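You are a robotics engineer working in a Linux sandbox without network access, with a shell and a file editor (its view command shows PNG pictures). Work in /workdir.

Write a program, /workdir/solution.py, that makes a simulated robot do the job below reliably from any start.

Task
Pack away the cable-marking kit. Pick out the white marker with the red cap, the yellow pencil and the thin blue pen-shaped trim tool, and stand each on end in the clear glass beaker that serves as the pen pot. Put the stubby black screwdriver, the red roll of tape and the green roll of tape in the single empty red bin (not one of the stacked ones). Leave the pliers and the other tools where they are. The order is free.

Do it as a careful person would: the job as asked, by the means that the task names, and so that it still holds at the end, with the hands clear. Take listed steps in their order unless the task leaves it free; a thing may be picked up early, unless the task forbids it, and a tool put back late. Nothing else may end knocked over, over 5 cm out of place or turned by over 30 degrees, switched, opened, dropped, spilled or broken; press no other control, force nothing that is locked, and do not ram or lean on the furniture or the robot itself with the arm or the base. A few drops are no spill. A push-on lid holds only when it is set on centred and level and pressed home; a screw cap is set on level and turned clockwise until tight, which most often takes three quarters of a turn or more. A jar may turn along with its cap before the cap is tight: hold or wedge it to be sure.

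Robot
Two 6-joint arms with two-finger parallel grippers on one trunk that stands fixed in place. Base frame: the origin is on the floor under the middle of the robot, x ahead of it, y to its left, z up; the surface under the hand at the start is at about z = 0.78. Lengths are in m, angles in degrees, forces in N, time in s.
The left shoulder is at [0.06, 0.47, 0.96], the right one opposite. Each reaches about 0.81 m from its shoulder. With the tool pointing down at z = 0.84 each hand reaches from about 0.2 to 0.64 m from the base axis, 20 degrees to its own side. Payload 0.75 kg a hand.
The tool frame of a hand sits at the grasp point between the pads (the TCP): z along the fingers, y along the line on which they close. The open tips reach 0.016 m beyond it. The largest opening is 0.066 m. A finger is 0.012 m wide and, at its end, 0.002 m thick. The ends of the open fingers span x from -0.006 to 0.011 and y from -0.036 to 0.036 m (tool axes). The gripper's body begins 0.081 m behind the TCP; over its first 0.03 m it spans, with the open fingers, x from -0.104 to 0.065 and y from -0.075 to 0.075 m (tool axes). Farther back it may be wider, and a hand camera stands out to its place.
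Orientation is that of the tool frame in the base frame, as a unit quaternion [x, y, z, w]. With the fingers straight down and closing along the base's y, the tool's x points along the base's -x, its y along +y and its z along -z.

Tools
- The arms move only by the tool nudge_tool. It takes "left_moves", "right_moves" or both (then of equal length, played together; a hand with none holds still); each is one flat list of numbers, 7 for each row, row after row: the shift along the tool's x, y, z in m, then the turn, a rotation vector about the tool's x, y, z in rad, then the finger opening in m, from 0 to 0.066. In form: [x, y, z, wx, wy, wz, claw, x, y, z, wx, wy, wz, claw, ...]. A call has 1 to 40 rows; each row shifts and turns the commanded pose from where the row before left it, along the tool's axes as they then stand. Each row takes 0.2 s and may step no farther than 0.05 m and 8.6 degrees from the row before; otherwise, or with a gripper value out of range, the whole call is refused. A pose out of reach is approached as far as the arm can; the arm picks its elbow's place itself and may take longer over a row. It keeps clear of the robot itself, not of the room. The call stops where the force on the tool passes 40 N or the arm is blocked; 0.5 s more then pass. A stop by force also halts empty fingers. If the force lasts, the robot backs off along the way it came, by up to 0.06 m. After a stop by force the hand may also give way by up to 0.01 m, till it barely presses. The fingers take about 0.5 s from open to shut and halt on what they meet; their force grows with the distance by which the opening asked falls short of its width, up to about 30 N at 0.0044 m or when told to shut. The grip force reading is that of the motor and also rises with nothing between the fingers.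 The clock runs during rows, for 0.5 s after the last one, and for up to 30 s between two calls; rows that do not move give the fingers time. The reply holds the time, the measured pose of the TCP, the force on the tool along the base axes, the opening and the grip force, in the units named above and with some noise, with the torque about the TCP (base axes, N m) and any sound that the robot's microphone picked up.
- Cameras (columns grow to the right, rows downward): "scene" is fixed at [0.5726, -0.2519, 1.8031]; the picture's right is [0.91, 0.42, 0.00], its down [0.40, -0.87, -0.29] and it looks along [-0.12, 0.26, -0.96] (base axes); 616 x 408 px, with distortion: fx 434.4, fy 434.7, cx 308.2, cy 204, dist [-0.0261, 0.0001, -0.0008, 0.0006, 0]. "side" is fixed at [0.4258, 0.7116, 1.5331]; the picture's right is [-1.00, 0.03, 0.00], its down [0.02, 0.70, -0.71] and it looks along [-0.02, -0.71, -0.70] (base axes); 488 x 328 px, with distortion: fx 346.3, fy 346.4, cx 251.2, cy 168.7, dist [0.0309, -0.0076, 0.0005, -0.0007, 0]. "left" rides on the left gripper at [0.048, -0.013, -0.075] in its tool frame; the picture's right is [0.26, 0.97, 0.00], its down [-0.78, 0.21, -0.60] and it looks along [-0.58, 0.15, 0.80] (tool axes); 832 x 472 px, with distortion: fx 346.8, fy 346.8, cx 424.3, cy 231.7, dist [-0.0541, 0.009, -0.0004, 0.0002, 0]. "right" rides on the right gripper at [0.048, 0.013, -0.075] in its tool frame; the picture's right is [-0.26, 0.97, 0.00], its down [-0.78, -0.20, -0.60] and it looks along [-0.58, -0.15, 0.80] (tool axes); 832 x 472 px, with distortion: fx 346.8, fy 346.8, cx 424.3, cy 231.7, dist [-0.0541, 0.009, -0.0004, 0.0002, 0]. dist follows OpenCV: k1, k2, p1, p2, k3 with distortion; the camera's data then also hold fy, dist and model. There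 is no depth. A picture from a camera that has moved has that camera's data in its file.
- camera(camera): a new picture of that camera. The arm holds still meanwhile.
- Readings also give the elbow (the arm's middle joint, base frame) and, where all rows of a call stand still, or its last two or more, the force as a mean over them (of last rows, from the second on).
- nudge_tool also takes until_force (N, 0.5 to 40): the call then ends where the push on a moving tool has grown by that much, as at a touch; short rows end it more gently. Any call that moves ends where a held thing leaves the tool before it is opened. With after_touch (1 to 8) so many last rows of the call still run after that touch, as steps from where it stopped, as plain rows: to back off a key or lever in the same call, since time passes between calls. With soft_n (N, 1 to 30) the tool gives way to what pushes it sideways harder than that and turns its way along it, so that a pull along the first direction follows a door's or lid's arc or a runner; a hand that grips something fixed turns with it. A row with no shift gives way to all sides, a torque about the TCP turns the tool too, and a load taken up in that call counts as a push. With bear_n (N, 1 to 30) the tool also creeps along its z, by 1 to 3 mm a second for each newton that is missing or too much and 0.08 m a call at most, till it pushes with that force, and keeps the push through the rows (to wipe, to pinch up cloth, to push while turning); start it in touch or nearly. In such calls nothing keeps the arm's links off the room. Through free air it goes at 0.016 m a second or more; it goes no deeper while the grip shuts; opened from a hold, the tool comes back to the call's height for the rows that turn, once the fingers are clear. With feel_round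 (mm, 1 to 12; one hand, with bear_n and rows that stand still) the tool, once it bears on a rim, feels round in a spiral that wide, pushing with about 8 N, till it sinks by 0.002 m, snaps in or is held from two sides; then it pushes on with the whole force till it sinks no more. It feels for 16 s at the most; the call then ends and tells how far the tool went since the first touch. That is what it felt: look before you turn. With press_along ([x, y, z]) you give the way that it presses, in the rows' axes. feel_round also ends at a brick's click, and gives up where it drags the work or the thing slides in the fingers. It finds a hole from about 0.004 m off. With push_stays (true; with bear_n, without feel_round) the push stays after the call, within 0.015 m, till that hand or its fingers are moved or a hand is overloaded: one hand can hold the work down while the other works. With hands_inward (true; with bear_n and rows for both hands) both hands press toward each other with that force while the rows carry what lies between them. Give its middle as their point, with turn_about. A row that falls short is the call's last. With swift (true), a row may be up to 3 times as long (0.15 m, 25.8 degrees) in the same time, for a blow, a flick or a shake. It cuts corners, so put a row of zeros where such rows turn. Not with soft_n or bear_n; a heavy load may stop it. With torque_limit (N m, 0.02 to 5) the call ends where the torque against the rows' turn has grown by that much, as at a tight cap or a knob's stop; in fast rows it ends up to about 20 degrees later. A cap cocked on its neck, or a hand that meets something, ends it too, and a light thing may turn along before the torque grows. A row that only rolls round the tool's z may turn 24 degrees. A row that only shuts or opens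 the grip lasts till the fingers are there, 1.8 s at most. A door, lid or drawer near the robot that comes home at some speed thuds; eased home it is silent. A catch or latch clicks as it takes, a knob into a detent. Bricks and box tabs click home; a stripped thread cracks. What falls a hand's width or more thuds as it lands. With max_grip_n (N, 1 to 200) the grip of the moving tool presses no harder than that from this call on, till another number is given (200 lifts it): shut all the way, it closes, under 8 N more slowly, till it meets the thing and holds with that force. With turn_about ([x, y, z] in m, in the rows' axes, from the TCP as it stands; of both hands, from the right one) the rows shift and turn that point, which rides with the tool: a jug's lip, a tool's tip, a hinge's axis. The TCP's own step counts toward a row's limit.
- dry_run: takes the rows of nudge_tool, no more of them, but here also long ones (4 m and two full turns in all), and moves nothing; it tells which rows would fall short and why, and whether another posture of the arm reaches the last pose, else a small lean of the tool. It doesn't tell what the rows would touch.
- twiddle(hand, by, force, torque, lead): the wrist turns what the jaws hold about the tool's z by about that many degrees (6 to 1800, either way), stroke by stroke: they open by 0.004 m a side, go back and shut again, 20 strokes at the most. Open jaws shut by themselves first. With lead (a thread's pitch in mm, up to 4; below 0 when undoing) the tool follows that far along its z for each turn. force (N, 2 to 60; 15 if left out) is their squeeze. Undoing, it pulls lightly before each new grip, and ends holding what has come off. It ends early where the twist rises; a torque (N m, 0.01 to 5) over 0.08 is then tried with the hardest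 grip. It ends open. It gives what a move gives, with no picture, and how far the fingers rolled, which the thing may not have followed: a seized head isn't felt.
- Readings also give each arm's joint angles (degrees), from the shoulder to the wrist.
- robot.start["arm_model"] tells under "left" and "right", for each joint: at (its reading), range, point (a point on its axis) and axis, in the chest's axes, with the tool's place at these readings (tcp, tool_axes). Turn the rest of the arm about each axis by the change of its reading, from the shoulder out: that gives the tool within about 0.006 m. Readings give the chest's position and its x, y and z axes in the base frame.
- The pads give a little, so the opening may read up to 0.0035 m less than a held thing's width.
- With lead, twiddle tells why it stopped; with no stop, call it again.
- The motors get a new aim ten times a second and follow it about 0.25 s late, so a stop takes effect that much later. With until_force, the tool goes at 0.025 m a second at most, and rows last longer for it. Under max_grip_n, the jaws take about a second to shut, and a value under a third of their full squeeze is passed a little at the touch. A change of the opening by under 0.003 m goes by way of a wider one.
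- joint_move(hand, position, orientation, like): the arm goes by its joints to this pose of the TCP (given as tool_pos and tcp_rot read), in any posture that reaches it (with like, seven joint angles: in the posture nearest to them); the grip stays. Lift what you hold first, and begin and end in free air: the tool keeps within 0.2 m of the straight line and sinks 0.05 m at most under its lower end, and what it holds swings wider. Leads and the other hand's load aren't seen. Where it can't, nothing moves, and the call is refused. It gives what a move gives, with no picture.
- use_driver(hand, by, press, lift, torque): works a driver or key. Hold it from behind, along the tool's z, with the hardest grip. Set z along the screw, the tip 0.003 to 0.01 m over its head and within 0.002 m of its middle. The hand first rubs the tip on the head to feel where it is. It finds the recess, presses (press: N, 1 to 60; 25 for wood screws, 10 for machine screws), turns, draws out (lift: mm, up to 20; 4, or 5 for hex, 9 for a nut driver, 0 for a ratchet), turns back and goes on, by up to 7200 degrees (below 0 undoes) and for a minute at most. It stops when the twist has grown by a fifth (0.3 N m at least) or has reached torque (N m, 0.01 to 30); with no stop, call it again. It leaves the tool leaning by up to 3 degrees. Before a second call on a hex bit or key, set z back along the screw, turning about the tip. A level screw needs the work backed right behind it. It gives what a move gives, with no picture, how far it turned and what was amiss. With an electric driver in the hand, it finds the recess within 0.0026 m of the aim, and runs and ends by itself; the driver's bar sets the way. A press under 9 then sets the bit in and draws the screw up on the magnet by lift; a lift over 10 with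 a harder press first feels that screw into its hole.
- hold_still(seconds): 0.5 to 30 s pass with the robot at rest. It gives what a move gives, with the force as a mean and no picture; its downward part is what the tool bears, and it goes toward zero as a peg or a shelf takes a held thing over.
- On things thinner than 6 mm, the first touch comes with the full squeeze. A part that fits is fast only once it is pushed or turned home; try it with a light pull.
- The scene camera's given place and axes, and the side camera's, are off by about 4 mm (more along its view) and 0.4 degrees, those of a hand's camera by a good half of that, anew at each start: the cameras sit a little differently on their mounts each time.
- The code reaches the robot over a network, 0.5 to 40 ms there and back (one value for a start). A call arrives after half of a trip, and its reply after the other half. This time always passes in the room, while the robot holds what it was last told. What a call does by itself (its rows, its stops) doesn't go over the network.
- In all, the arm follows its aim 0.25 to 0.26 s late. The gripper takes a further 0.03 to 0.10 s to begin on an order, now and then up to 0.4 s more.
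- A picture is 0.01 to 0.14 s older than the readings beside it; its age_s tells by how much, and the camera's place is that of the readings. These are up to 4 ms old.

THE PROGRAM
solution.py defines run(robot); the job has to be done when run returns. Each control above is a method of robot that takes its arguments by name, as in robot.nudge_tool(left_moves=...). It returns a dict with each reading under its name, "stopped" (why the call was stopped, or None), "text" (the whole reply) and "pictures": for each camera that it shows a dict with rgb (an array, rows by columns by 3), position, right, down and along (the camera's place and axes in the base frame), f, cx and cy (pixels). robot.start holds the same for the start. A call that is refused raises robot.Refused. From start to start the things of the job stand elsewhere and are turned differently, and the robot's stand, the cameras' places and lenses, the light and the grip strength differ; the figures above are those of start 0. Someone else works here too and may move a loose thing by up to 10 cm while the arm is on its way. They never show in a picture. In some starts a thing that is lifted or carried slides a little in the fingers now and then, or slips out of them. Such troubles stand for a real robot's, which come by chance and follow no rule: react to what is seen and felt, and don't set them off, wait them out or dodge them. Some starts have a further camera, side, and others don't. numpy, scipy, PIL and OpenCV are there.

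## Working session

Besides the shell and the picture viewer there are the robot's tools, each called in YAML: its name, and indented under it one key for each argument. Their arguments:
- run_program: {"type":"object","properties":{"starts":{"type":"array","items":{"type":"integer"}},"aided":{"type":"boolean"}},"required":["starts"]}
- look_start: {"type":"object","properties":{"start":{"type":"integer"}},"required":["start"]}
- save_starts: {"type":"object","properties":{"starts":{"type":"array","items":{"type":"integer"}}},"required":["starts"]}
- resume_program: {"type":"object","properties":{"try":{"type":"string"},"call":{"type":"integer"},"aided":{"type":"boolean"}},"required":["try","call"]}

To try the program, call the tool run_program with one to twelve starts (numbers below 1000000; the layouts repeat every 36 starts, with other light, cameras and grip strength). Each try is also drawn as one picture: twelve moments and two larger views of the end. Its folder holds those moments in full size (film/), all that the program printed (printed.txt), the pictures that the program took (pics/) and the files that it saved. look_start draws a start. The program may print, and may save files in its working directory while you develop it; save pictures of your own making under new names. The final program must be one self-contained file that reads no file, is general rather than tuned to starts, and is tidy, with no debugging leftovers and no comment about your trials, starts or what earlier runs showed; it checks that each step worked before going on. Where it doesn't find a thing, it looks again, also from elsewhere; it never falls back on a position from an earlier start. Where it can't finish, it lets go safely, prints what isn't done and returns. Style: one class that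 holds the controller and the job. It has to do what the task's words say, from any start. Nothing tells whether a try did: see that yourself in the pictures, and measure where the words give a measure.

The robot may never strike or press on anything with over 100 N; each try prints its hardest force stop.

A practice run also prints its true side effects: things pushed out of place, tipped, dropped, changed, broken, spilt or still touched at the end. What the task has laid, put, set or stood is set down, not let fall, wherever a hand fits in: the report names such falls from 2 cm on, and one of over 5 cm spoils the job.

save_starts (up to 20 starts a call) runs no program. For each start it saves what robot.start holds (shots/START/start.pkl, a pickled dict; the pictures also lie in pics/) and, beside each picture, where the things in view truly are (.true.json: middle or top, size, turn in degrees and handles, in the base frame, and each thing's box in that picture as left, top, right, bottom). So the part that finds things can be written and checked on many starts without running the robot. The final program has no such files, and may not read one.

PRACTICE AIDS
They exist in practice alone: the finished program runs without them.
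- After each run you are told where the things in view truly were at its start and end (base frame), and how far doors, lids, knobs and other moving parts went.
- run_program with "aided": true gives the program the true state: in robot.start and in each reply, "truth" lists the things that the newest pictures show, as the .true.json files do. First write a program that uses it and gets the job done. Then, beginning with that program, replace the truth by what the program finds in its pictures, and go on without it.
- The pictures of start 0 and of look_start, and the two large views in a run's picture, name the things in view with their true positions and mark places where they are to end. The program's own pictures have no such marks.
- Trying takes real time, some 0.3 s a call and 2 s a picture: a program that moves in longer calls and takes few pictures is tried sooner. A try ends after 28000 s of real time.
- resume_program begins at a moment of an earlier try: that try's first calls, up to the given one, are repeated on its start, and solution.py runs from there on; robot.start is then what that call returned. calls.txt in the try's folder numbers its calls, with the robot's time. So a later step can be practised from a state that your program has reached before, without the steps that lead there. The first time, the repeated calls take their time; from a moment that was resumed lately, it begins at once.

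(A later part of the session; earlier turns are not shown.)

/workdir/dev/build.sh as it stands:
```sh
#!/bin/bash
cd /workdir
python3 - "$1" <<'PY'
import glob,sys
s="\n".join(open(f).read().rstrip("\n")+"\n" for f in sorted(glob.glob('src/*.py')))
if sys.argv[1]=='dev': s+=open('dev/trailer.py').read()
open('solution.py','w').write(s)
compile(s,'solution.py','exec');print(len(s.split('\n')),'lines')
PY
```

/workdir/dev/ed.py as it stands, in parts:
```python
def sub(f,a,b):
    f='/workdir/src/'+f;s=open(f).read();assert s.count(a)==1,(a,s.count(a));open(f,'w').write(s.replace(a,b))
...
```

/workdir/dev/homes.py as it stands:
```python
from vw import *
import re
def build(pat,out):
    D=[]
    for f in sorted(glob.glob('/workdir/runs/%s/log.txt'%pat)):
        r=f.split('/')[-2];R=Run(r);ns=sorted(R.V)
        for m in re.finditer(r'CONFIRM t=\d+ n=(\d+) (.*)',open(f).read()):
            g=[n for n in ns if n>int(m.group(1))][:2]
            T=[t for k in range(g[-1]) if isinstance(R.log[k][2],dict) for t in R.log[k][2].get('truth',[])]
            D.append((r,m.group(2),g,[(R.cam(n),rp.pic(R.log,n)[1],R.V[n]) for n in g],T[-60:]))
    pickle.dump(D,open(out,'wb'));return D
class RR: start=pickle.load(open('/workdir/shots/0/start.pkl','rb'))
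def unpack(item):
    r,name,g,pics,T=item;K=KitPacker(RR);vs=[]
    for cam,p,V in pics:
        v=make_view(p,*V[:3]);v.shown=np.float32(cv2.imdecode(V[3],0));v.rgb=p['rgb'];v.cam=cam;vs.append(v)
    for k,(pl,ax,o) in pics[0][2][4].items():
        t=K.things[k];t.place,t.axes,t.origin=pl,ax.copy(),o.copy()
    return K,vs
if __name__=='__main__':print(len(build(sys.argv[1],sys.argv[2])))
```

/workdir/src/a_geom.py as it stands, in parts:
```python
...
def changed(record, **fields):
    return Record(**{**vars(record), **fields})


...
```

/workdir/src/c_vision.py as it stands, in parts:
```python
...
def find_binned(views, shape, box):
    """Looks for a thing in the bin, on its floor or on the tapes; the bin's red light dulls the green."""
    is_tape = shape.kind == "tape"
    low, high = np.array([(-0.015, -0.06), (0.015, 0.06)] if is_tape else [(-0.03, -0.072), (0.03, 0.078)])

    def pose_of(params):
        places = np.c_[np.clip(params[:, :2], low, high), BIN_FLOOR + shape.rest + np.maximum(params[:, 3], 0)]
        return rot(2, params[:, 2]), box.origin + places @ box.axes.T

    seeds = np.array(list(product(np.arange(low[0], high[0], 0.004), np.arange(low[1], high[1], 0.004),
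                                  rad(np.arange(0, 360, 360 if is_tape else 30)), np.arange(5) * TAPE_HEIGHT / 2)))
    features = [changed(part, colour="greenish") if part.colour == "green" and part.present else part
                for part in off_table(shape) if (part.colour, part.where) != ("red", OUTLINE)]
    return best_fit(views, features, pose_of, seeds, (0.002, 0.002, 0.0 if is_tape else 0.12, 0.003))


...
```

```bash
cd /workdir; sed -n 330,770p src/e_job.py
```

```text
        outward = bearing(target - SHOULDER[side])
        seeds = [(outward + rad(swing), rad(tilt), rad(roll), distance)
                 for swing, tilt, roll in product((-45, -20, 0, 20, 45), (0, 20, 40), (0, -150, 150))]
        value, params = cheapest(cost, seeds, (0.2, 0.15, 0.2, 0.03))
        if value > HOPELESS:
            return []
        self.arms[side].opening = OPEN
        self.travel(side, *pose_of(params))
        return [self.look(side)]

    def scan(self, postures):
        """Hand pictures from some postures high above the table."""
        sides, views = [side for side in SIDES if not self.arms[side].load], []
        for posture in postures:
            self.follow({side: self.sweep([self.joints(side), rad(posture)]) for side in sides})
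            views += [self.look(side) for side in sides]
        return views

    def survey(self):
        """Finds the table, calibrates both arms, and finds the things."""
        for side in SIDES:
            self.anchor(side, self.parking(side))
        scene = self.look("scene")
        self.bare, self.edge = table_top(scene)
        hide(scene, edging(self.edge))
        self.reference = grain_reference(scene)
        views = self.scan(LOOKOUTS[:3])
        if min(len(arm.sightings) for arm in self.arms.values()) < 3:
            views += self.scan(LOOKOUTS[3:])
        for thing in self.things.values():
            if not self.note(thing, self.fit_lying(thing, [scene], ANYWHERE), SURE):
                self.note(thing, self.fit_lying(thing, [scene] + views[2:], ANYWHERE), SURE)
            if thing.name == "bin" and thing.place == "table":
                self.note(thing, self.fit_lying(thing, [scene] + views, NEAR), FOUND)
        self.map_table(scene)

    def close_look(self, place, elevation=rad(75)):
        """A picture of a place from the nearer hand, if that is free."""
        side = min(SIDES, key=lambda side: np.linalg.norm(place - SHOULDER[side]))
        views = [] if self.arms[side].load else self.aim(side, place, 0.28, elevation)
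        self.park()
        return views

    def search(self, thing, scene):
        """Looks for a lost thing at its vessel and then all over the table, closely at each likely place."""
        home, at_home, views = self.things.get(HOMES.get(thing.name)), Record(score=0.0), [scene]
        if home and home.place == "table":
            close = self.close_look(home.origin, rad(50 if home.name == "beaker" else 75))
            at_home = self.fit_at_home(thing, close + [scene])
            if self.note(thing, at_home, SURE):
                return
        ruled_out = []
        for attempt in range(5):
            if attempt == 1:
                views += self.close_look(thing.origin)
            elif attempt == 2:
                views += self.scan(LOOKOUTS)
            guess = self.fit_lying(thing, [without(view, ruled_out) for view in views], ANYWHERE)
            suspect = changed(thing, axes=guess.axes, origin=guess.origin, level=TABLE)
            if guess.score > FAINT:
                if self.note(thing, self.fit_lying(suspect, self.close_look(guess.origin) + [scene], NEAR), SURE):
                    return
                ruled_out.append(self.body(suspect))
        self.park()
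        thing.searches += not self.note(thing, at_home, FOUND)

    def take_stock(self):
        """With the hands out of the way, brings the places of all things up to date, also of those put away."""
        self.park()
        scene = self.look("scene")
        for thing in self.things.values():
            if thing.place == "table" and not self.relocate(thing, [scene]):
                thing.place = "unknown"
            if thing.place not in ("table", "hand"):
                self.note(thing, self.fit_lying(thing, [scene], ANYWHERE), SURE if thing.place == "unknown" else PLAIN)
        self.map_table(scene)
        for thing in self.things.values():
            if thing.place == "unknown" and thing.searches < 3:
                self.search(thing, scene)
                self.map_table(scene)

    # ------------------------------------------------------------ planning

    def strain(self, side, tcps, axes):
        """Cost of holding the tool at some places: a stretched elbow, a straight wrist or a joint's end."""
        worst, first = 0.0, None
        for tcp in tcps:
            q = self.solve(side, tcp, axes, first)
            if q is None:
                return 1000 * np.linalg.norm(tcp - HAND * axes[:, 2] - SHOULDER[side])
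            first = q if first is None else first
            motor = q - self.arms[side].errors[:6]
            worst = max(worst, excess(rad(55), q[2], rad(11)) + excess(rad(39), q[2], rad(1.5))
                        + excess(rad(18), min(abs(q[4]), abs(motor[4])), rad(7))
                        + excess(np.maximum(LOWEST_JOINTS - motor, motor - HIGHEST_JOINTS).max(), 0, rad(1))
                        + (abs(q - first)[[3, 5]].max() / rad(35)) ** 2 + 0.1 * (q[3] ** 2 + q[5] ** 2 / 2))
        return worst

    def hand_crowding(self, side, obstacles, opening, tcp, axes, shifts):
        model = hand_spheres(side, round(opening, 3))
        spheres = placed(model, axes, tcp)
        over_table = (spheres[:, 2] - spheres[:, 3])[model[:, 2] < -0.02].min() - TABLE
        return crowding(min(clearance(obstacles, spheres, shifts), over_table), 0.013)

    def grasp_cost(self, side, thing, grasp, obstacles, bound):
        cost = grasp.cost + self.strain(side, [grasp.tcp, grasp.tcp + grasp.entry + 0.055 * UP], grasp.axes)
        if cost < bound:
            cost += self.hand_crowding(side, obstacles, grasp.opening, grasp.tcp, grasp.axes,
                                       [0 * UP, grasp.entry, grasp.entry + 0.03 * UP])
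        if cost < bound and not grasp.around:
            own = cKDTree(self.body(thing)[::2])
            fingers = placed(hand_spheres(side, grasp.opening), grasp.axes, grasp.tcp)
            cost += crowding(clearance(own, fingers, [0 * UP, 0.01 * UP]), 0.007)
        return cost

    def free_spots(self, thing, obstacles):
        """Bare places where a thing can wait for the arm that is nearer to its home, and their cost."""
        home = self.things[HOMES[thing.name]]
        taker = min(SIDES, key=lambda side: np.linalg.norm(home.origin - SHOULDER[side]))
        room = cv2.distanceTransform(np.uint8(self.bare), cv2.DIST_L2, 3) * CELL
        size = np.linalg.norm(thing.shape.points[:, :2], axis=1).max()

        def spot_cost(spot):
            row, column = np.clip(np.int32((spot - GRID[0, 0])[:2] / CELL), 0, np.array(room.shape) - 1)
            low, high = obstacles.query([spot, spot + 0.08 * UP])[0]
            return (excess(size + 0.012, room[row, column], 0.005) + excess(size + 0.03, low, 0.015)
                    + excess(0.1, high, 0.03) + excess(np.hypot(*(spot - SHOULDER[taker])[:2]), 0.55, 0.04))

        spots = GRID[::14, ::14][room[::14, ::14] > size].astype(float)
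        return spots, spot_cost

    def site(self, side, thing, hold, goal, obstacles):
        if goal == "beaker":
            return beaker_site(side, thing.shape, hold, self.things[goal])
        if goal == "bin":
            return bin_site(side, thing.shape, hold, self.things[goal], self.inside(goal))
        spots, spot_cost = self.free_spots(thing, obstacles)
        costs = [spot_cost(spot) + excess(np.hypot(*(spot - SHOULDER[side])[:2]), 0.57, 0.04) for spot in spots]
        return table_site(side, thing.shape, hold, spots[np.argsort(costs)[:5]], spot_cost)

    def plan_release(self, side, thing, hold, goal, obstacles, earlier=None):
        """The best pose in which to let go of a thing at a goal; an earlier plan is improved on with care."""
        site = self.site(side, thing, hold, goal, obstacles)
        opening = min(OPEN, hold.width + (0.02 if goal == "table" else 0.009))
        vessel = cKDTree(self.body(self.things[goal])) if goal == "beaker" else obstacles

        def cost(params, bound):
            pose = site.pose_of(params)
            total, lifts = pose.cost, np.outer(np.linspace(0, 0.85, 7), pose.rise)
            total += excess(TABLE + 0.001, (pose.tcp + 0.016 * pose.axes[:, 2])[2], 0.002)
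            if earlier:
                total += 0.7 * min(1.0, angle_between(pose.axes, earlier.axes))
            if total < bound:
                total += self.strain(side, [pose.tcp, pose.tcp + pose.rise], pose.axes)
            if total < bound:
                total += self.hand_crowding(side, obstacles, opening, pose.tcp, pose.axes, lifts[:3])
            if total < bound:
                spheres = placed(thing.shape.spheres, pose.axes @ hold.axes, pose.tcp + pose.axes @ hold.origin)
                total += crowding(clearance(vessel, spheres, lifts), 0.011 if goal == "beaker" else 0.008)
                if goal == "beaker":
                    total += excess(0.008, clearance(obstacles, spheres, lifts), 0.007)
            return total

        seeds = site.seeds + ([earlier.params] if earlier else [])
        value, params = cheapest(cost, seeds, site.steps, 4 if earlier else 2)
        return changed(site.pose_of(params), cost=value, params=params, opening=opening, goal=goal)

    def plan_move(self, thing, goal):
        """The best arm and grasp to bring a thing to a goal; grasps that have failed cost more."""
        obstacles = self.obstacles(thing.name)
        grasps = [grasp_pose(thing, option) for option in grasp_options(thing.shape)]
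        families = {}
        for side, grasp in product(SIDES, sorted(grasps, key=lambda grasp: grasp.cost)):
            option = grasp.option
            key = side, option.grip, option.pitch, (option.cant if thing.shape.kind == "tape" else option.yaw)
            bound = families[key][0] if key in families else HOPELESS
            cost = self.grasp_cost(side, thing, grasp, obstacles, bound) if grasp.cost < bound else bound
            if cost < bound:
                families[key] = cost, side, grasp
        best = Record(cost=np.inf)
        for side in SIDES:
            choices = [(cost + thing.failed.count((side, grasp.option.grip, grasp.option.yaw)), grasp)
                       for cost, owner, grasp in families.values() if owner == side]
            least = 0.0
            for cost, grasp in sorted(choices, key=lambda choice: choice[0])[:16]:
                if cost + 0.5 * least < best.cost:
                    release = self.plan_release(side, thing, grasp.hold, goal, obstacles)
                    least = min(least or np.inf, release.cost, 2 * POOR)
                    if cost + release.cost < best.cost:
                        best = Record(cost=cost + release.cost, thing=thing, side=side, grasp=grasp, release=release)
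        if best.cost < np.inf:
            release = self.plan_release(best.side, thing, best.grasp.hold, goal, obstacles, best.release)
            best.cost, best.release = best.cost - best.release.cost + release.cost, release
        return best

    def plan_thing(self, thing):
        """Brings a thing straight home, unless that goes better by way of another place on the table."""
        home, detour = HOMES[thing.name], DETOUR * (1 + 2 * thing.relays)
        direct = self.plan_move(thing, home)
        if direct.cost < detour + 1.5 or thing.relays > 3:
            return direct
        relay = self.plan_move(thing, "table")
        if relay.cost + detour < direct.cost:
            release, hold = relay.release, relay.grasp.hold
            waiting = changed(thing, axes=rot(2, bearing(release.axes @ hold.axes[:, 0])),
                              origin=np.r_[release.params[:2], TABLE + thing.shape.rest])
            onward = self.plan_move(waiting, home)
            if relay.cost + onward.cost + detour < direct.cost:
                relay.cost = max(relay.cost, onward.cost)
                return relay
        return direct

    def next_plan(self):
        """The first move in the usual order that goes well, else the best; the screwdriver waits for the tapes."""
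        plans = []
        for name in sorted(HOMES, key=lambda name: self.things[name].misses // 3):
            thing = self.things[name]
            if name == "screwdriver" and any(plan.thing.shape.kind == "tape" for plan in plans):
                continue
            if thing.place == self.things[HOMES[name]].place == "table" and thing.misses < 8:
                plan = self.plan_thing(thing)
                if plan.cost < POOR:
                    return plan
                plans += [plan] * int(plan.cost < HOPELESS)
        return min(plans, key=lambda plan: plan.cost, default=None)

    # ------------------------------------------------------------ steps

    def sight(self, side, thing, grasp, close):
        """Looks at a thing from the approaching hand and fits the grasp to what it sees."""
        keep_yaw, option = close or thing.shape.kind != "pen", grasp.option
        fit = self.fit_lying(thing, [self.look(side)], NEAR, keep_yaw)
        if thing.shape.kind == "pen" and fit.axes[:, 0] @ thing.axes[:, 0] < 0:
            other_end = thing.shape.grips[option.grip == thing.shape.grips[0]]
            option = changed(option, yaw=option.yaw + np.pi, grip=other_end)
        if self.note(thing, fit, FOUND):
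            fitted = grasp_pose(thing, option)
            if (np.linalg.norm(fitted.tcp - grasp.tcp) < (0.008 if close else 0.022)
                    and angle_between(fitted.axes, grasp.axes) < rad(25)):
                return fitted
        raise Trouble(f"the {thing.name} is not where it was")

    def check_grip(self, side, thing, hold):
        if not -0.0045 < self.reading[side + "_gripper_width"] - hold.width < 0.009:
            raise Trouble(f"the {thing.name} is not between the fingers")

    def pick(self, plan):
        """Comes down on a thing in two stages, looking at each, then grasps and lifts it."""
        side, thing, grasp = plan.side, plan.thing, plan.grasp
        arm = self.arms[side]
        arm.opening = OPEN
        self.travel(side, grasp.tcp + grasp.entry + 0.055 * UP, grasp.axes)
        grasp = self.sight(side, thing, grasp, close=False)
        arm.opening = grasp.opening
        self.glide(side, grasp.tcp + grasp.entry, grasp.axes)
        grasp = self.sight(side, thing, grasp, close=True)
        if self.glide(side, grasp.tcp, grasp.axes, 0.008) > 0.009:
            raise Trouble(f"the fingers met something at the {thing.name}")
        self.grip(side, 0.0)
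        self.check_grip(side, thing, grasp.hold)
        tcp, axes = self.tool(side)
        grasp.hold.origin += (grasp.tcp - tcp) @ axes * [1, 0, 1]
        arm.load, arm.hold, thing.place = thing, grasp.hold, "hand"
        self.glide(side, grasp.tcp + grasp.entry + 0.055 * UP, grasp.axes, 0.015)
        self.check_grip(side, thing, arm.hold)

    def check_hold(self, side, views, least):
        """Sees how the thing now sits between the fingers."""
        arm = self.arms[side]
        fit = find_held(views, arm.load.shape, *self.tool(side), arm.hold)
        if fit.score > least:
            arm.hold.axes, arm.hold.origin = fit.axes, fit.origin
        return fit.score > least

    def check_vessel(self, vessel, views, slack):
        before = vessel.origin
        if not self.relocate(vessel, views) or np.linalg.norm(vessel.origin - before) > slack:
            raise Trouble(f"the {vessel.name} is not where it was")

    def inspect(self, side, goal):
        """Looks at the vessel under a held thing; a pen is also seen from the other hand."""
        vessel, other = self.things[goal], SIDES[side == "left"]
        if goal == "beaker":
            closing = self.tool(side)[1][:, 1]
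            views = self.aim(other, vessel.origin + 0.11 * UP, 0.3, rad(42), closing) + [self.look("scene")]
            if not self.check_hold(side, views, SURE):
                views += self.aim(other, vessel.origin + 0.13 * UP, 0.24, rad(25), closing)
                if not self.check_hold(side, views, FOUND):
                    raise Trouble(f"the {self.arms[side].load.name} cannot be seen in the hand")
        else:
            views = [self.look(side), self.look("scene")]
        self.check_vessel(vessel, views, 0.025)

    def check_entry(self, side):
        """Sees that the pen's foot has gone in through the rim."""
        arm, pot, (tcp, axes) = self.arms[side], self.things["beaker"], self.tool(side)
        views = [self.look(SIDES[side == "left"]), self.look("scene")]
        self.check_vessel(pot, views, 0.01)
        fit, expected = find_held(views, arm.load.shape, tcp, axes, arm.hold), self.load(side)[:, :3]
        seen = placed(arm.load.shape.spheres[:, :3], axes @ fit.axes, tcp + axes @ fit.origin)
        foot = expected[:, 2].argmin()
        if (fit.score < FAINT or np.linalg.norm(seen[foot] - expected[foot]) > 0.012
                or np.hypot(*(seen[foot] - pot.origin)[:2]) > 0.028):
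            raise Trouble(f"the {arm.load.name} has not gone in as planned")

    def set_down(self, side, release, checked):
        """Lowers the held thing from over its place, lets go of it and rises again."""
        arm = self.arms[side]
        thing = arm.load
        self.travel(side, release.tcp + 0.93 * release.rise, release.axes)
        if checked and release.goal == "beaker":
            self.glide(side, release.tcp + 0.5 * release.rise, release.axes, 0.012)
            self.check_entry(side)
        if self.glide(side, release.tcp + 0.22 * release.rise, release.axes, 0.015) > 0.008 and checked:
            raise Trouble(f"the {thing.name} met something on the way down")
        self.glide(side, release.tcp, release.axes, 0.008)
        self.check_grip(side, thing, arm.hold)
        tcp, axes = self.tool(side)
        thing.axes, thing.origin = axes @ arm.hold.axes, tcp + axes @ arm.hold.origin
        thing.place, thing.level, arm.load = release.goal, TABLE, None
        self.grip(side, release.opening)
        self.glide(side, release.tcp + release.rise[2] * UP, release.axes, 0.015)

    def lay_aside(self, side, earlier=None):
        """Lays the held thing on the bare table."""
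        arm = self.arms[side]
        release = self.plan_release(side, arm.load, arm.hold, "table", self.obstacles(), earlier)
        arm.load.relays += 1
        self.travel(side, release.tcp + release.rise, release.axes)
        self.set_down(side, release, checked=False)

    def put(self, side, planned):
        """Brings the held thing into its vessel, or onto the table if that will not go."""
        arm, goal = self.arms[side], planned.goal
        thing = arm.load
        if goal == "table" or thing.misses >= 7:
            return self.lay_aside(side, planned if goal == "table" else None)
        release = self.plan_release(side, thing, arm.hold, goal, self.obstacles(), planned)
        for _ in range(2):
            if release.cost > HOPELESS:
                break
            self.travel(side, release.tcp + release.rise, release.axes)
            self.inspect(side, goal)
            planned, release = release, self.plan_release(side, thing, arm.hold, goal, self.obstacles(), release)
            if np.linalg.norm(release.tcp - planned.tcp) < 0.04 and angle_between(release.axes, planned.axes) < 0.3:
                break
        if release.cost > HOPELESS:
            return self.lay_aside(side)
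        self.set_down(side, release, checked=thing.misses < 5)
        return self.confirm(side, thing)

    def confirm(self, side, thing):
        """Sees whether a thing that has been let go is in its vessel, and how the things lie there."""
        vessel = self.things[thing.place]
        if vessel.name == "bin":
            self.grip(side, OPEN)
            views = [self.look(side)]
            self.park([side])
        else:
            self.park([side])
            views = [self.look(SIDES[side == "left"])]
        views.append(self.look("scene"))
        self.relocate(vessel, views)
        if not self.note(thing, self.fit_lying(thing, views, AROUND), SURE):
            fit = self.fit_at_home(thing, views)
            if not self.note(thing, fit, FOUND) and fit.score < FAINT:
                thing.place = "unknown"
        for pen in self.inside("beaker") * (vessel.name == "beaker"):
            if pen is not thing:
                self.note(pen, self.fit_at_home(pen, views), FOUND)

    def back_off(self):
        """After trouble: forgets what has been lost, lets go of a bad grip, rises and takes up the arms afresh."""
        for side, arm in self.arms.items():
            self.reading = self.robot.hold_still(seconds=0.5)
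            width = self.reading[side + "_gripper_width"]
            if arm.load and width < arm.hold.width - 0.0045:
                arm.load.place, arm.load = "unknown", None
            if arm.load is None and arm.opening < OPEN:
                arm.opening = round(min(OPEN, width + 0.012), 3)
            tcp, axes = self.tool(side)
            dangle = np.linalg.norm(self.load(side)[:, :3] - tcp, axis=1).max(initial=0.0)
            height = min(self.hand(side)[:, 2].min(), tcp[2] - dangle) - TABLE
            upward = axes[2] * np.clip(0.15 - height, 0.0, 0.12) / 6
            with suppress(Trouble):
                if height < 0.15:
                    self.play({side: [[0] * 6 + [arm.opening]] * 2 + [[*upward, 0, 0, 0, arm.opening]] * 6})
            q = self.read_joints(side)
            self.anchor(side, q - joint_lag(side, q, 0.0) - rad([0, 1.5, 0, 0, 0, 0]))

    def step(self, plan):
        """Does one move, or finishes that of a thing still held; gives False when nothing is left to try."""
        self.take_stock()
        if not any(arm.load for arm in self.arms.values()):
            plan = self.plan = self.next_plan()
            if plan is None:
                return False
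            self.pick(plan)
        self.put(plan.side, plan.release)
        return True

    def stand_down(self):
        """Lays down whatever is still held and takes the hands clear."""
        for _ in range(3 * (self.clutter is not None)):
            try:
                for side in SIDES:
                    if self.arms[side].load:
                        self.lay_aside(side)
                self.park()
                return
            except Trouble:
                self.back_off()

    def work(self):
        for _ in range(30):
            try:
                if self.clutter is None:
                    self.survey()
                if not self.step(self.plan):
                    break
            except Trouble as trouble:
                print("trying again:", trouble)
                if self.plan:
                    option = self.plan.grasp.option
                    self.plan.thing.misses += 1
                    self.plan.thing.failed.append((self.plan.side, option.grip, option.yaw))
                self.back_off()
        self.stand_down()
        for name, home in HOMES.items():
            if self.things[name].place != home:
                print(f"not done: the {name} is not in the {home}")


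def run(robot):
    KitPacker(robot).work()
```

```bash
cd /workdir/dev; cat t6b.py; cat plan1.py; cat t7.py; cat ed.py; cat trailer.py; ls ../runs; ls -la /tmp/*.pkl
```

```text
from homes import *
D=pickle.load(open(sys.argv[1],'rb'));out='';last=None
for it in D:
    if HOMES[it[1]]!='bin':continue
    K,vs=unpack(it);ves=K.things['bin']
    K.relocate(ves,vs)
    if it[0]!=last:out+=' #'+it[0][9:];last=it[0]
    out+=' |'
    for n in ['green tape','red tape','screwdriver']:
        t=K.things[n];f=K.fit_at_home(t,vs)
        if n==it[1] or t.place!='bin':out+=(' %s%.0f' if t.place=='bin' else ' (%s%.0f)')%(n[0],f.score*100)
print(out)
from load import *
np.set_printoptions(precision=1,suppress=True,linewidth=200)
class R: pass
def setup(s):
    R.start=d=pickle.load(open(f'/workdir/shots/{s}/start.pkl','rb'));K=KitPacker(R)
    import json
    T=truth_of(json.load(open(glob.glob(f'/workdir/shots/{s}/pics/*scene.true.json')[0]))['things'])
    for f in glob.glob(f'/workdir/shots/{s}/pics/*.true.json'):T={**truth_of(json.load(open(f))['things']),**T}
    p=d['pictures']['scene'];R.camera=lambda camera:d
    v=K.look('scene');K.bare,K.edge=table_top(v);K.bare=GRID[...,0]>K.edge
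    for n,(c,y) in T.items():
        t=K.things[n];t.origin=c;t.axes=rot(2,y) if t.shape.kind not in('tape','beaker') else np.eye(3);t.place='table'
    for t in K.things.values():K.note(t,K.fit_on_table(t,[v],.012,True),"table",.6)
    K.map_table(v);return K
if __name__=='__main__':
  for s in map(int,sys.argv[1:]):
    K=setup(s);t0=time.time();o='%2d'%s
    for i in range(10):
        p=K.next_plan()
        if p is None:break
        t,r,g=p.thing,p.release,p.grasp
        t.axes=r.axes@g.hold.axes;t.origin=r.tcp+r.axes@g.hold.origin;t.place=r.goal;z=t.origin[2]
        if r.goal=='table':t.relays+=1;t.origin[2]=TABLE+t.shape.rest;t.axes=rot(2,bearing(t.axes[:,0]));ex=''
        if r.goal=='bin':
            n=sum(np.hypot(*(u.origin-t.origin)[:2])<.028 for u in K.inside('bin') if u is not t);t.origin[2]=TABLE+BIN_FLOOR+t.shape.rest+n*TAPE_HEIGHT;t.axes=rot(2,bearing(t.axes[:,0]));ex='v%.0f^%d f%.0f'%(r.params[1]*1e3,n,(z-t.origin[2])*1e3)
        if r.goal=='beaker':
            b=K.things['beaker'].origin;ra=t.shape.spheres[0,3];f=r.params[2]*heading(r.params[0])+r.params[3]*heading(r.params[0]+np.pi/2);up=unit(.092*UP+(.033-ra)*unit(unit(heading(r.params[0]))*.02-f)-f)
            ac=heading(bearing(up)+np.pi/2);t.axes=np.c_[up,ac,np.cross(up,ac)];t.origin=b+f+.003*UP+t.shape.half*up;ex='f%.0f'%(r.params[4]*1e3)
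        o+='|%s%s%s %.0f+%.0f w%.0f %s'%(t.name[:2],p.side[0].upper(),'>T'*(r.goal=='table'),p.cost-r.cost,r.cost,g.hold.width*1e3,ex)
    print(o,[n for n in HOMES if K.things[n].place!=HOMES[n]],'%.0fs'%(time.time()-t0),flush=True)
from vw import *
for r in sys.argv[1:]:
    R=Run(r);ns=[n for n in sorted(R.V) if R.cam(n)=='scene'];o=r[9:]
    for n in (ns[0],ns[-1]):
        v=R.view(n);K=R.packer(n);o+=' ||'
        if n==ns[0]:hide(v,edging(table_top(v)[1]))
        for name,t in K.things.items():
            f=K.fit_lying(t,[v],ANYWHERE);o+=' %s%.0f'%(name[:2],f.score*100)
            if n==ns[0]:K.note(t,f,.5)
    print(o,flush=True)
def sub(f,a,b):
    f='/workdir/src/'+f;s=open(f).read();assert s.count(a)==1,(a,s.count(a));open(f,'w').write(s.replace(a,b))
def cut(f,a,b,new):
    f='/workdir/src/'+f;s=open(f).read();i=s.index(a);j=s.index(b,i) if b else len(s);open(f,'w').write(s[:i]+new+s[j:])


# ================================================================ DEV TRAILER
import pickle as _pickle, time as _time, traceback as _tb
_LOG = []
_TXT = open("log.txt", "w")
def _say(*a):
    print(*a, file=_TXT); _TXT.flush()
class _Proxy:
    def __init__(self, robot):
        self._r = robot; self.start = robot.start; self.Refused = robot.Refused; self.t = 0.0; self.n = 0; self.truth = {}
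        self._note(robot.start)
    def _note(self, rep):
        self.truth = rep.get("truth") or self.truth
    def __getattr__(self, name):
        f = getattr(self._r, name)
        def call(**kw):
            self.n += 1
            try:
                rep = f(**kw)
            except self.Refused as e:
                _say("   REFUSED", name, e); _LOG.append((name, kw, str(e))); raise
            self.t = rep.get("time_s", self.t); self._note(rep)
            r = dict(rep)
            if r.get("pictures"):
                r["pictures"] = {c: {**p, "rgb": cv2.imencode(".png", p["rgb"])[1]} for c, p in r["pictures"].items()}
            _LOG.append((name, kw, r))
            if rep.get("stopped"): _say("   STOP", self.n, rep["stopped"])
            txt = rep.get("text", "")
            for line in txt.split("\n"):
                if "sound" in line or "heard" in line or "thud" in line: _say("   SOUND", self.n, line)
            return rep
        return call
_TN = {"marker": "marker pen", "beaker": "lab beaker", "pencil": "pencil", "trim tool": "trim tool", "screwdriver": "stubby screwdriver",
       "bin": "stacking parts bin", "red tape": "insulating tape", "green tape": "insulating tape"}
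def _err(K, thing):
    c = [t for t in (K.robot.truth or []) if t["name"] == _TN[thing.name]]
    if not c: return ""
    o = thing.origin + (0.026 * thing.axes[:, 0] if thing.name == "screwdriver" else 0)
    t = min(c, key=lambda t: np.linalg.norm(np.array(t["centre"]) - o))
    return "err %s tilt %s" % (np.round((o - np.array(t["centre"])) * 1e3).astype(int), t.get("tilt"))
def _wrap(owner, name, after):
    g = owner is None
    f = globals()[name] if g else getattr(owner, name, None)
    if f is None: return
    def w(*a, **k):
        t0 = _time.process_time(); r = f(*a, **k); after(r, _time.process_time() - t0, *a, **k); return r
    if g: globals()[name] = w
    else: setattr(owner, name, w)
_last = {}
_mm = lambda v: np.round(np.asarray(v) * 1e3, 1)
_wrap(None, "find_lying", lambda r, dt, *a, **k: _last.update(fit=r))
_wrap(None, "find_held", lambda r, dt, views, shape, tcp, axes, hold, *a, **k: _say("   held", shape.colour, "%.2f sh %.2f" % (r.score, r.shown), _mm(r.params[:3]), "swing %.1f" % np.degrees(r.params[3])))
0 and _wrap(None, "find_standing", lambda r, dt, views, shape, *a, **k: _say("   leaning", shape.colour, "%.2f sh %.2f" % (r.score, r.shown), np.round(r.params, 3)))
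_wrap(None, "match_grain", lambda r, dt, view, ref, pivot, search: _say("   grain", _last["K"].robot.n, search, "NONE" if r is None else "%.2f shift %s" % (r.likeness, _mm(r.position + r.axes.T @ view.axes @ (pivot - view.position) - pivot)), "%.1fs" % dt))
def _fit(tag):
    return lambda r, dt, K, thing, views, *a, **k: _say("   " + tag, thing.name, r.place, len(views), *a, "%.2f sh %.2f" % (r.score, r.shown), _mm(r.origin), "yaw %.0f" % np.degrees(bearing(r.axes[:, 0])), _err(K, Record(name=thing.name, origin=r.origin, axes=r.axes)), "%.1fs" % dt)
_wrap(KitPacker, "fit_lying", _fit("table"))
_wrap(KitPacker, "fit_at_home", _fit("home"))
_VIEWS = {}
_wrap(KitPacker, "look", lambda v, dt, K, camera: _VIEWS.update({K.robot.n: (v.position, v.axes, v.wood_tone, cv2.imencode(".png", np.uint8(v.shown))[1], {n: (t.place, t.axes.copy(), t.origin.copy()) for n, t in K.things.items()},
      {s: (K.tool(s), a.load and a.load.name, a.hold and (a.hold.axes.copy(), a.hold.origin.copy(), a.hold.width), a.opening) for s, a in K.arms.items()})}))
def _rel(r, dt, K, side, thing, hold, goal, obstacles, earlier=None):
    if K.arms[side].load: _say("  release", goal, "%.1f" % r.cost, np.round(r.params, 3), "%.1fs" % dt)
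_wrap(KitPacker, "plan_release", _rel)
def _held(K, side):
    arm = K.arms[side]
    if not arm.load: return ""
    tcp, axes = K.tool(side)
    return "HOLD " + _err(K, Record(name=arm.load.name, origin=tcp + axes @ arm.hold.origin, axes=axes @ arm.hold.axes))
def _plan(r, dt, K, thing, goal, *a, **k):
    if r.cost == np.inf: return _say("  plan", thing.name, goal, "none")
    _say("  plan", thing.name, goal, r.side, "%.1f+%.1f" % (r.cost - r.release.cost, r.release.cost), "w%.0f p%.0f c%.0f" % (r.grasp.hold.width * 1e3, np.degrees(r.grasp.option.pitch), np.degrees(r.grasp.option.cant)), np.round(r.release.params, 3), "%.1fs" % dt)
_wrap(KitPacker, "plan_move", _plan)
def _glide(r, dt, K, side, tcp, axes, *a, **k):
    p, R = K.tool(side)
    _say("   glide", K.robot.n, side[0], "to", _mm(tcp), "off", _mm(p - tcp), "%.1f deg" % np.degrees(np.linalg.norm(turn_of(R @ axes.T))), "Fz", K.reading[side + "_force"][2], "w", K.reading[side + "_gripper_width"], _held(K, side))
_wrap(KitPacker, "glide", _glide)
_wrap(KitPacker, "travel", _glide)
_wrap(KitPacker, "grip", lambda r, dt, K, side, opening, *a, **k: _say("   grip", K.robot.n, side[0], opening, "->", r, K.reading[side + "_gripper_force"], "F", K.reading[side + "_force"]))
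def _enter(name, text):
    f = getattr(KitPacker, name, None)
    if f is None: return
    def w(K, *a, **k):
        _say("%s t=%.0f n=%d" % (name.upper(), K.robot.t, K.robot.n), text(K, *a, **k)); return f(K, *a, **k)
    setattr(KitPacker, name, w)
_enter("pick", lambda K, plan: "%s %s > %s" % (plan.thing.name, plan.side, plan.release.goal))
_enter("put", lambda K, side, earlier, *a: "%s %s" % (side, earlier.goal))
_enter("take_stock", lambda K, *a: "")
_enter("back_off", lambda K, *a: "")
_enter("search", lambda K, thing, *a: thing.name)
_enter("lay_aside", lambda K, side, *a: side)
_enter("confirm", lambda K, side, thing: thing.name)
_print = print
def print(*a, **k):
    if "file" in k or not str(a[0]).startswith("trying"): _print(*a, **k)
    if "file" not in k: _print("PRINT", *a, file=_TXT)
def run(robot):
    proxy = _Proxy(robot); K = _last["K"] = KitPacker(proxy)
    try:
        K.work()
    except Exception:
        _say(_tb.format_exc()); _print(_tb.format_exc()[-600:])
    finally:
        for side in SIDES: _say(side, np.round(np.degrees(K.arms[side].errors[:6]), 1), _mm(K.arms[side].errors[6:12]), np.round(np.degrees(K.arms[side].errors[12:]), 1))
        _say("END t=%.0f cpu=%.0f" % (proxy.t, _time.process_time()))
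        _pickle.dump((robot.start, _LOG), open("log.pkl", "wb")); _pickle.dump(_VIEWS, open("views.pkl", "wb"))
003_start0
004_start1
004_start21
004_start8
005_start8
006_start8
007_start36
007_start37
007_start38
007_start39
007_start40
007_start41
007_start42
007_start43
007_start44
007_start45
007_start46
007_start47
008_start0
008_start1
009_start2
009_start3
009_start4
009_start5
009_start6
009_start7
009_start8
009_start9
010_start10
010_start11
010_start12
010_start13
010_start14
010_start15
010_start16
010_start17
010_start18
010_start19
010_start20
010_start21
011_start22
011_start23
011_start24
011_start25
011_start26
011_start27
011_start28
011_start29
011_start30
011_start31
011_start32
011_start33
012_start30
013_start25
013_start61
014_start30
015_start34
015_start35
015_start72
015_start73
015_start74
015_start75
015_start76
015_start77
015_start78
015_start79
015_start80
015_start81
-rw-r--r-- 1 agent agent 138821056 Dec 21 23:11 /tmp/h11.pkl
-rw-r--r-- 1 agent agent 140761049 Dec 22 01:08 /tmp/h15.pkl
-rw-r--r-- 1 agent agent 142113986 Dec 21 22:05 /tmp/holds.pkl
-rw-r--r-- 1 agent agent 138820244 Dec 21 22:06 /tmp/homes.pkl
-rw-r--r-- 1 agent agent 214174845 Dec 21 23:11 /tmp/k11.pkl
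-rw-r--r-- 1 agent agent  11680627 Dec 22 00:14 /tmp/k12.pkl
-rw-r--r-- 1 agent agent   3606246 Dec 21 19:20 /tmp/log.pkl
-rw-r--r-- 1 agent agent  68768689 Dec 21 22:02 /tmp/pens.pkl
-rw-r--r-- 1 agent agent  58937460 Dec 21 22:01 /tmp/sd.pkl
-rw-r--r-- 1 agent agent 125169817 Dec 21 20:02 /tmp/views37.pkl
-rw-r--r-- 1 agent agent 125169817 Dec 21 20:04 /tmp/views38.pkl
-rw-r--r-- 1 agent agent 125169817 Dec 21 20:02 /tmp/views41.pkl
-rw-r--r-- 1 agent agent 125169817 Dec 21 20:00 /tmp/views42.pkl
-rw-r--r-- 1 agent agent 125169817 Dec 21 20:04 /tmp/views46.pkl
-rw-r--r-- 1 agent agent 125169817 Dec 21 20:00 /tmp/views47.pkl
```

```bash
cd /workdir/dev; export OMP_NUM_THREADS=1; sed -i 's/K.note(t,K.fit_on_table(t,\[v\],.012,True),"table",.6)/K.note(t,K.fit_lying(t,[v],.012,True),.6)/' plan1.py
python3 - <<'E'
from ed import *
sub('c_vision.py','''changed(part, colour="greenish") if part.colour == "green" and part.present else part''','''changed(part, colour="greenish") if part.colour == "green" else part''')
E
./build.sh dev; cat load.py | head -20; (timeout 560 python3 t6b.py /tmp/h15.pkl &  timeout 560 python3 plan1.py 8 23 4 10 14 34; wait)
```

```text
1721 lines
import glob,pickle,numpy as np,time,sys,cv2
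G={'__name__':'sol'}
for f in sorted(glob.glob('/workdir/src/*.py')): exec(compile(open(f).read(),f,'exec'),G)
globals().update({k:v for k,v in G.items() if not k.startswith('__')})
def truth_of(T):
    o={}
    for t in T:
        n={'marker pen':'marker','lab beaker':'beaker','pencil':'pencil','trim tool':'trim tool','stubby screwdriver':'screwdriver','stacking parts bin':'bin'}.get(t['name'])
        c=np.array(t['centre']);y=np.radians(t.get('yaw',0))
        if t['name']=='insulating tape':n='green tape' if c[1]>0 else 'red tape'
        if n is None or (n=='bin' and c[1]<-.5):continue
        if n in('pencil','trim tool'):y+=np.pi/2
        if n=='screwdriver':c=c-.026*heading(y)
        if n=='beaker':c=c+.0022*heading(y)
        c[2]=.78+SHAPES[n].rest;o[n]=(c,y)
    return o
def axes_of(p): return np.array([p['right'],p['down'],p['along']])
def q_of(rep,side): return np.radians(np.array(rep[side+'_joint angles'])[[0,1,3,4,5,6]])
def arm_spheres(side,q,op):
    e,w,p,R=links(side,q);h=hand_spheres(side,op)
 #34 | g82 (r48) (s39) | r89 (s51) | s91 #35 | g78 (r51) (s60) | r86 (s45) | s83 #72 | g89 (r55) (s44) | r87 (s47) | s73 #73 | g72 (r54) (s55) | (g25) r94 (s57) | (g21) s90 #74 | g78 (r50) (s56) | r90 (s61) | s86 #75 | g90 (r49) (s43) | r91 (s47) | s74 #76 | g75 (r48) (s42) | r85 (s49) | s87 #77 | g95 (r44) (s42) | r87 (s45) | s91 #78 | g84 (r52) (s46) | r84 (s45) | s79 #79 | g84 (r53) (s48) | r85 (s50) | s81 #80 | g85 (r54) (s40) | r95 (s51) | s90 #81 | g86 (r59) (s44) | r97 (s47) | s94
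 8|grL 4+5 w15 v46^0 f18|reR 1+4 w15 v-29^0 f14|scR>T 3+0 w34 |scR 1+2 w6 v-29^1 f4|trL 1+1 w7 f6|peL 0+1 w7 f8|maL 1+3 w20 f6 [] 88s
23|grL>T 2+0 w15 |grR 1+1 w15 v26^0 f6|reR 1+2 w15 v26^1 f10|scR 0+5 w34 v27^2 f4|trL 1+0 w7 f3|peL 0+0 w7 f5|maL 0+3 w18 f5 [] 81s
 4|grL 2+4 w15 v42^0 f15|reR 0+0 w15 v-50^0 f3|scR 1+1 w6 v-50^1 f4|trL 1+1 w7 f5|peL 0+1 w7 f9|maL 0+3 w18 f6 [] 46s
10|grL 5+3 w62 v30^0 f11|reR 0+0 w15 v-52^0 f4|scR 0+4 w34 v-52^1 f10|trL 0+1 w7 f5|peL 0+1 w7 f9|maL 0+3 w20 f5 [] 55s
14|grL>T 5+0 w62 |grR 1+0 w15 v-51^0 f3|reR 0+1 w15 v36^0 f7|scR 0+5 w34 v-54^1 f11|trL 0+1 w7 f8|peL 1+0 w7 f5|maL 0+2 w20 f5 [] 67s
34|grL>T 2+0 w15 |grR 1+1 w15 v25^0 f3|reR 0+2 w15 v25^1 f6|scR 0+5 w34 v25^2 f5|trL 0+1 w7 f6|peL 0+0 w7 f5|maL 0+2 w18 f6 [] 70s
```

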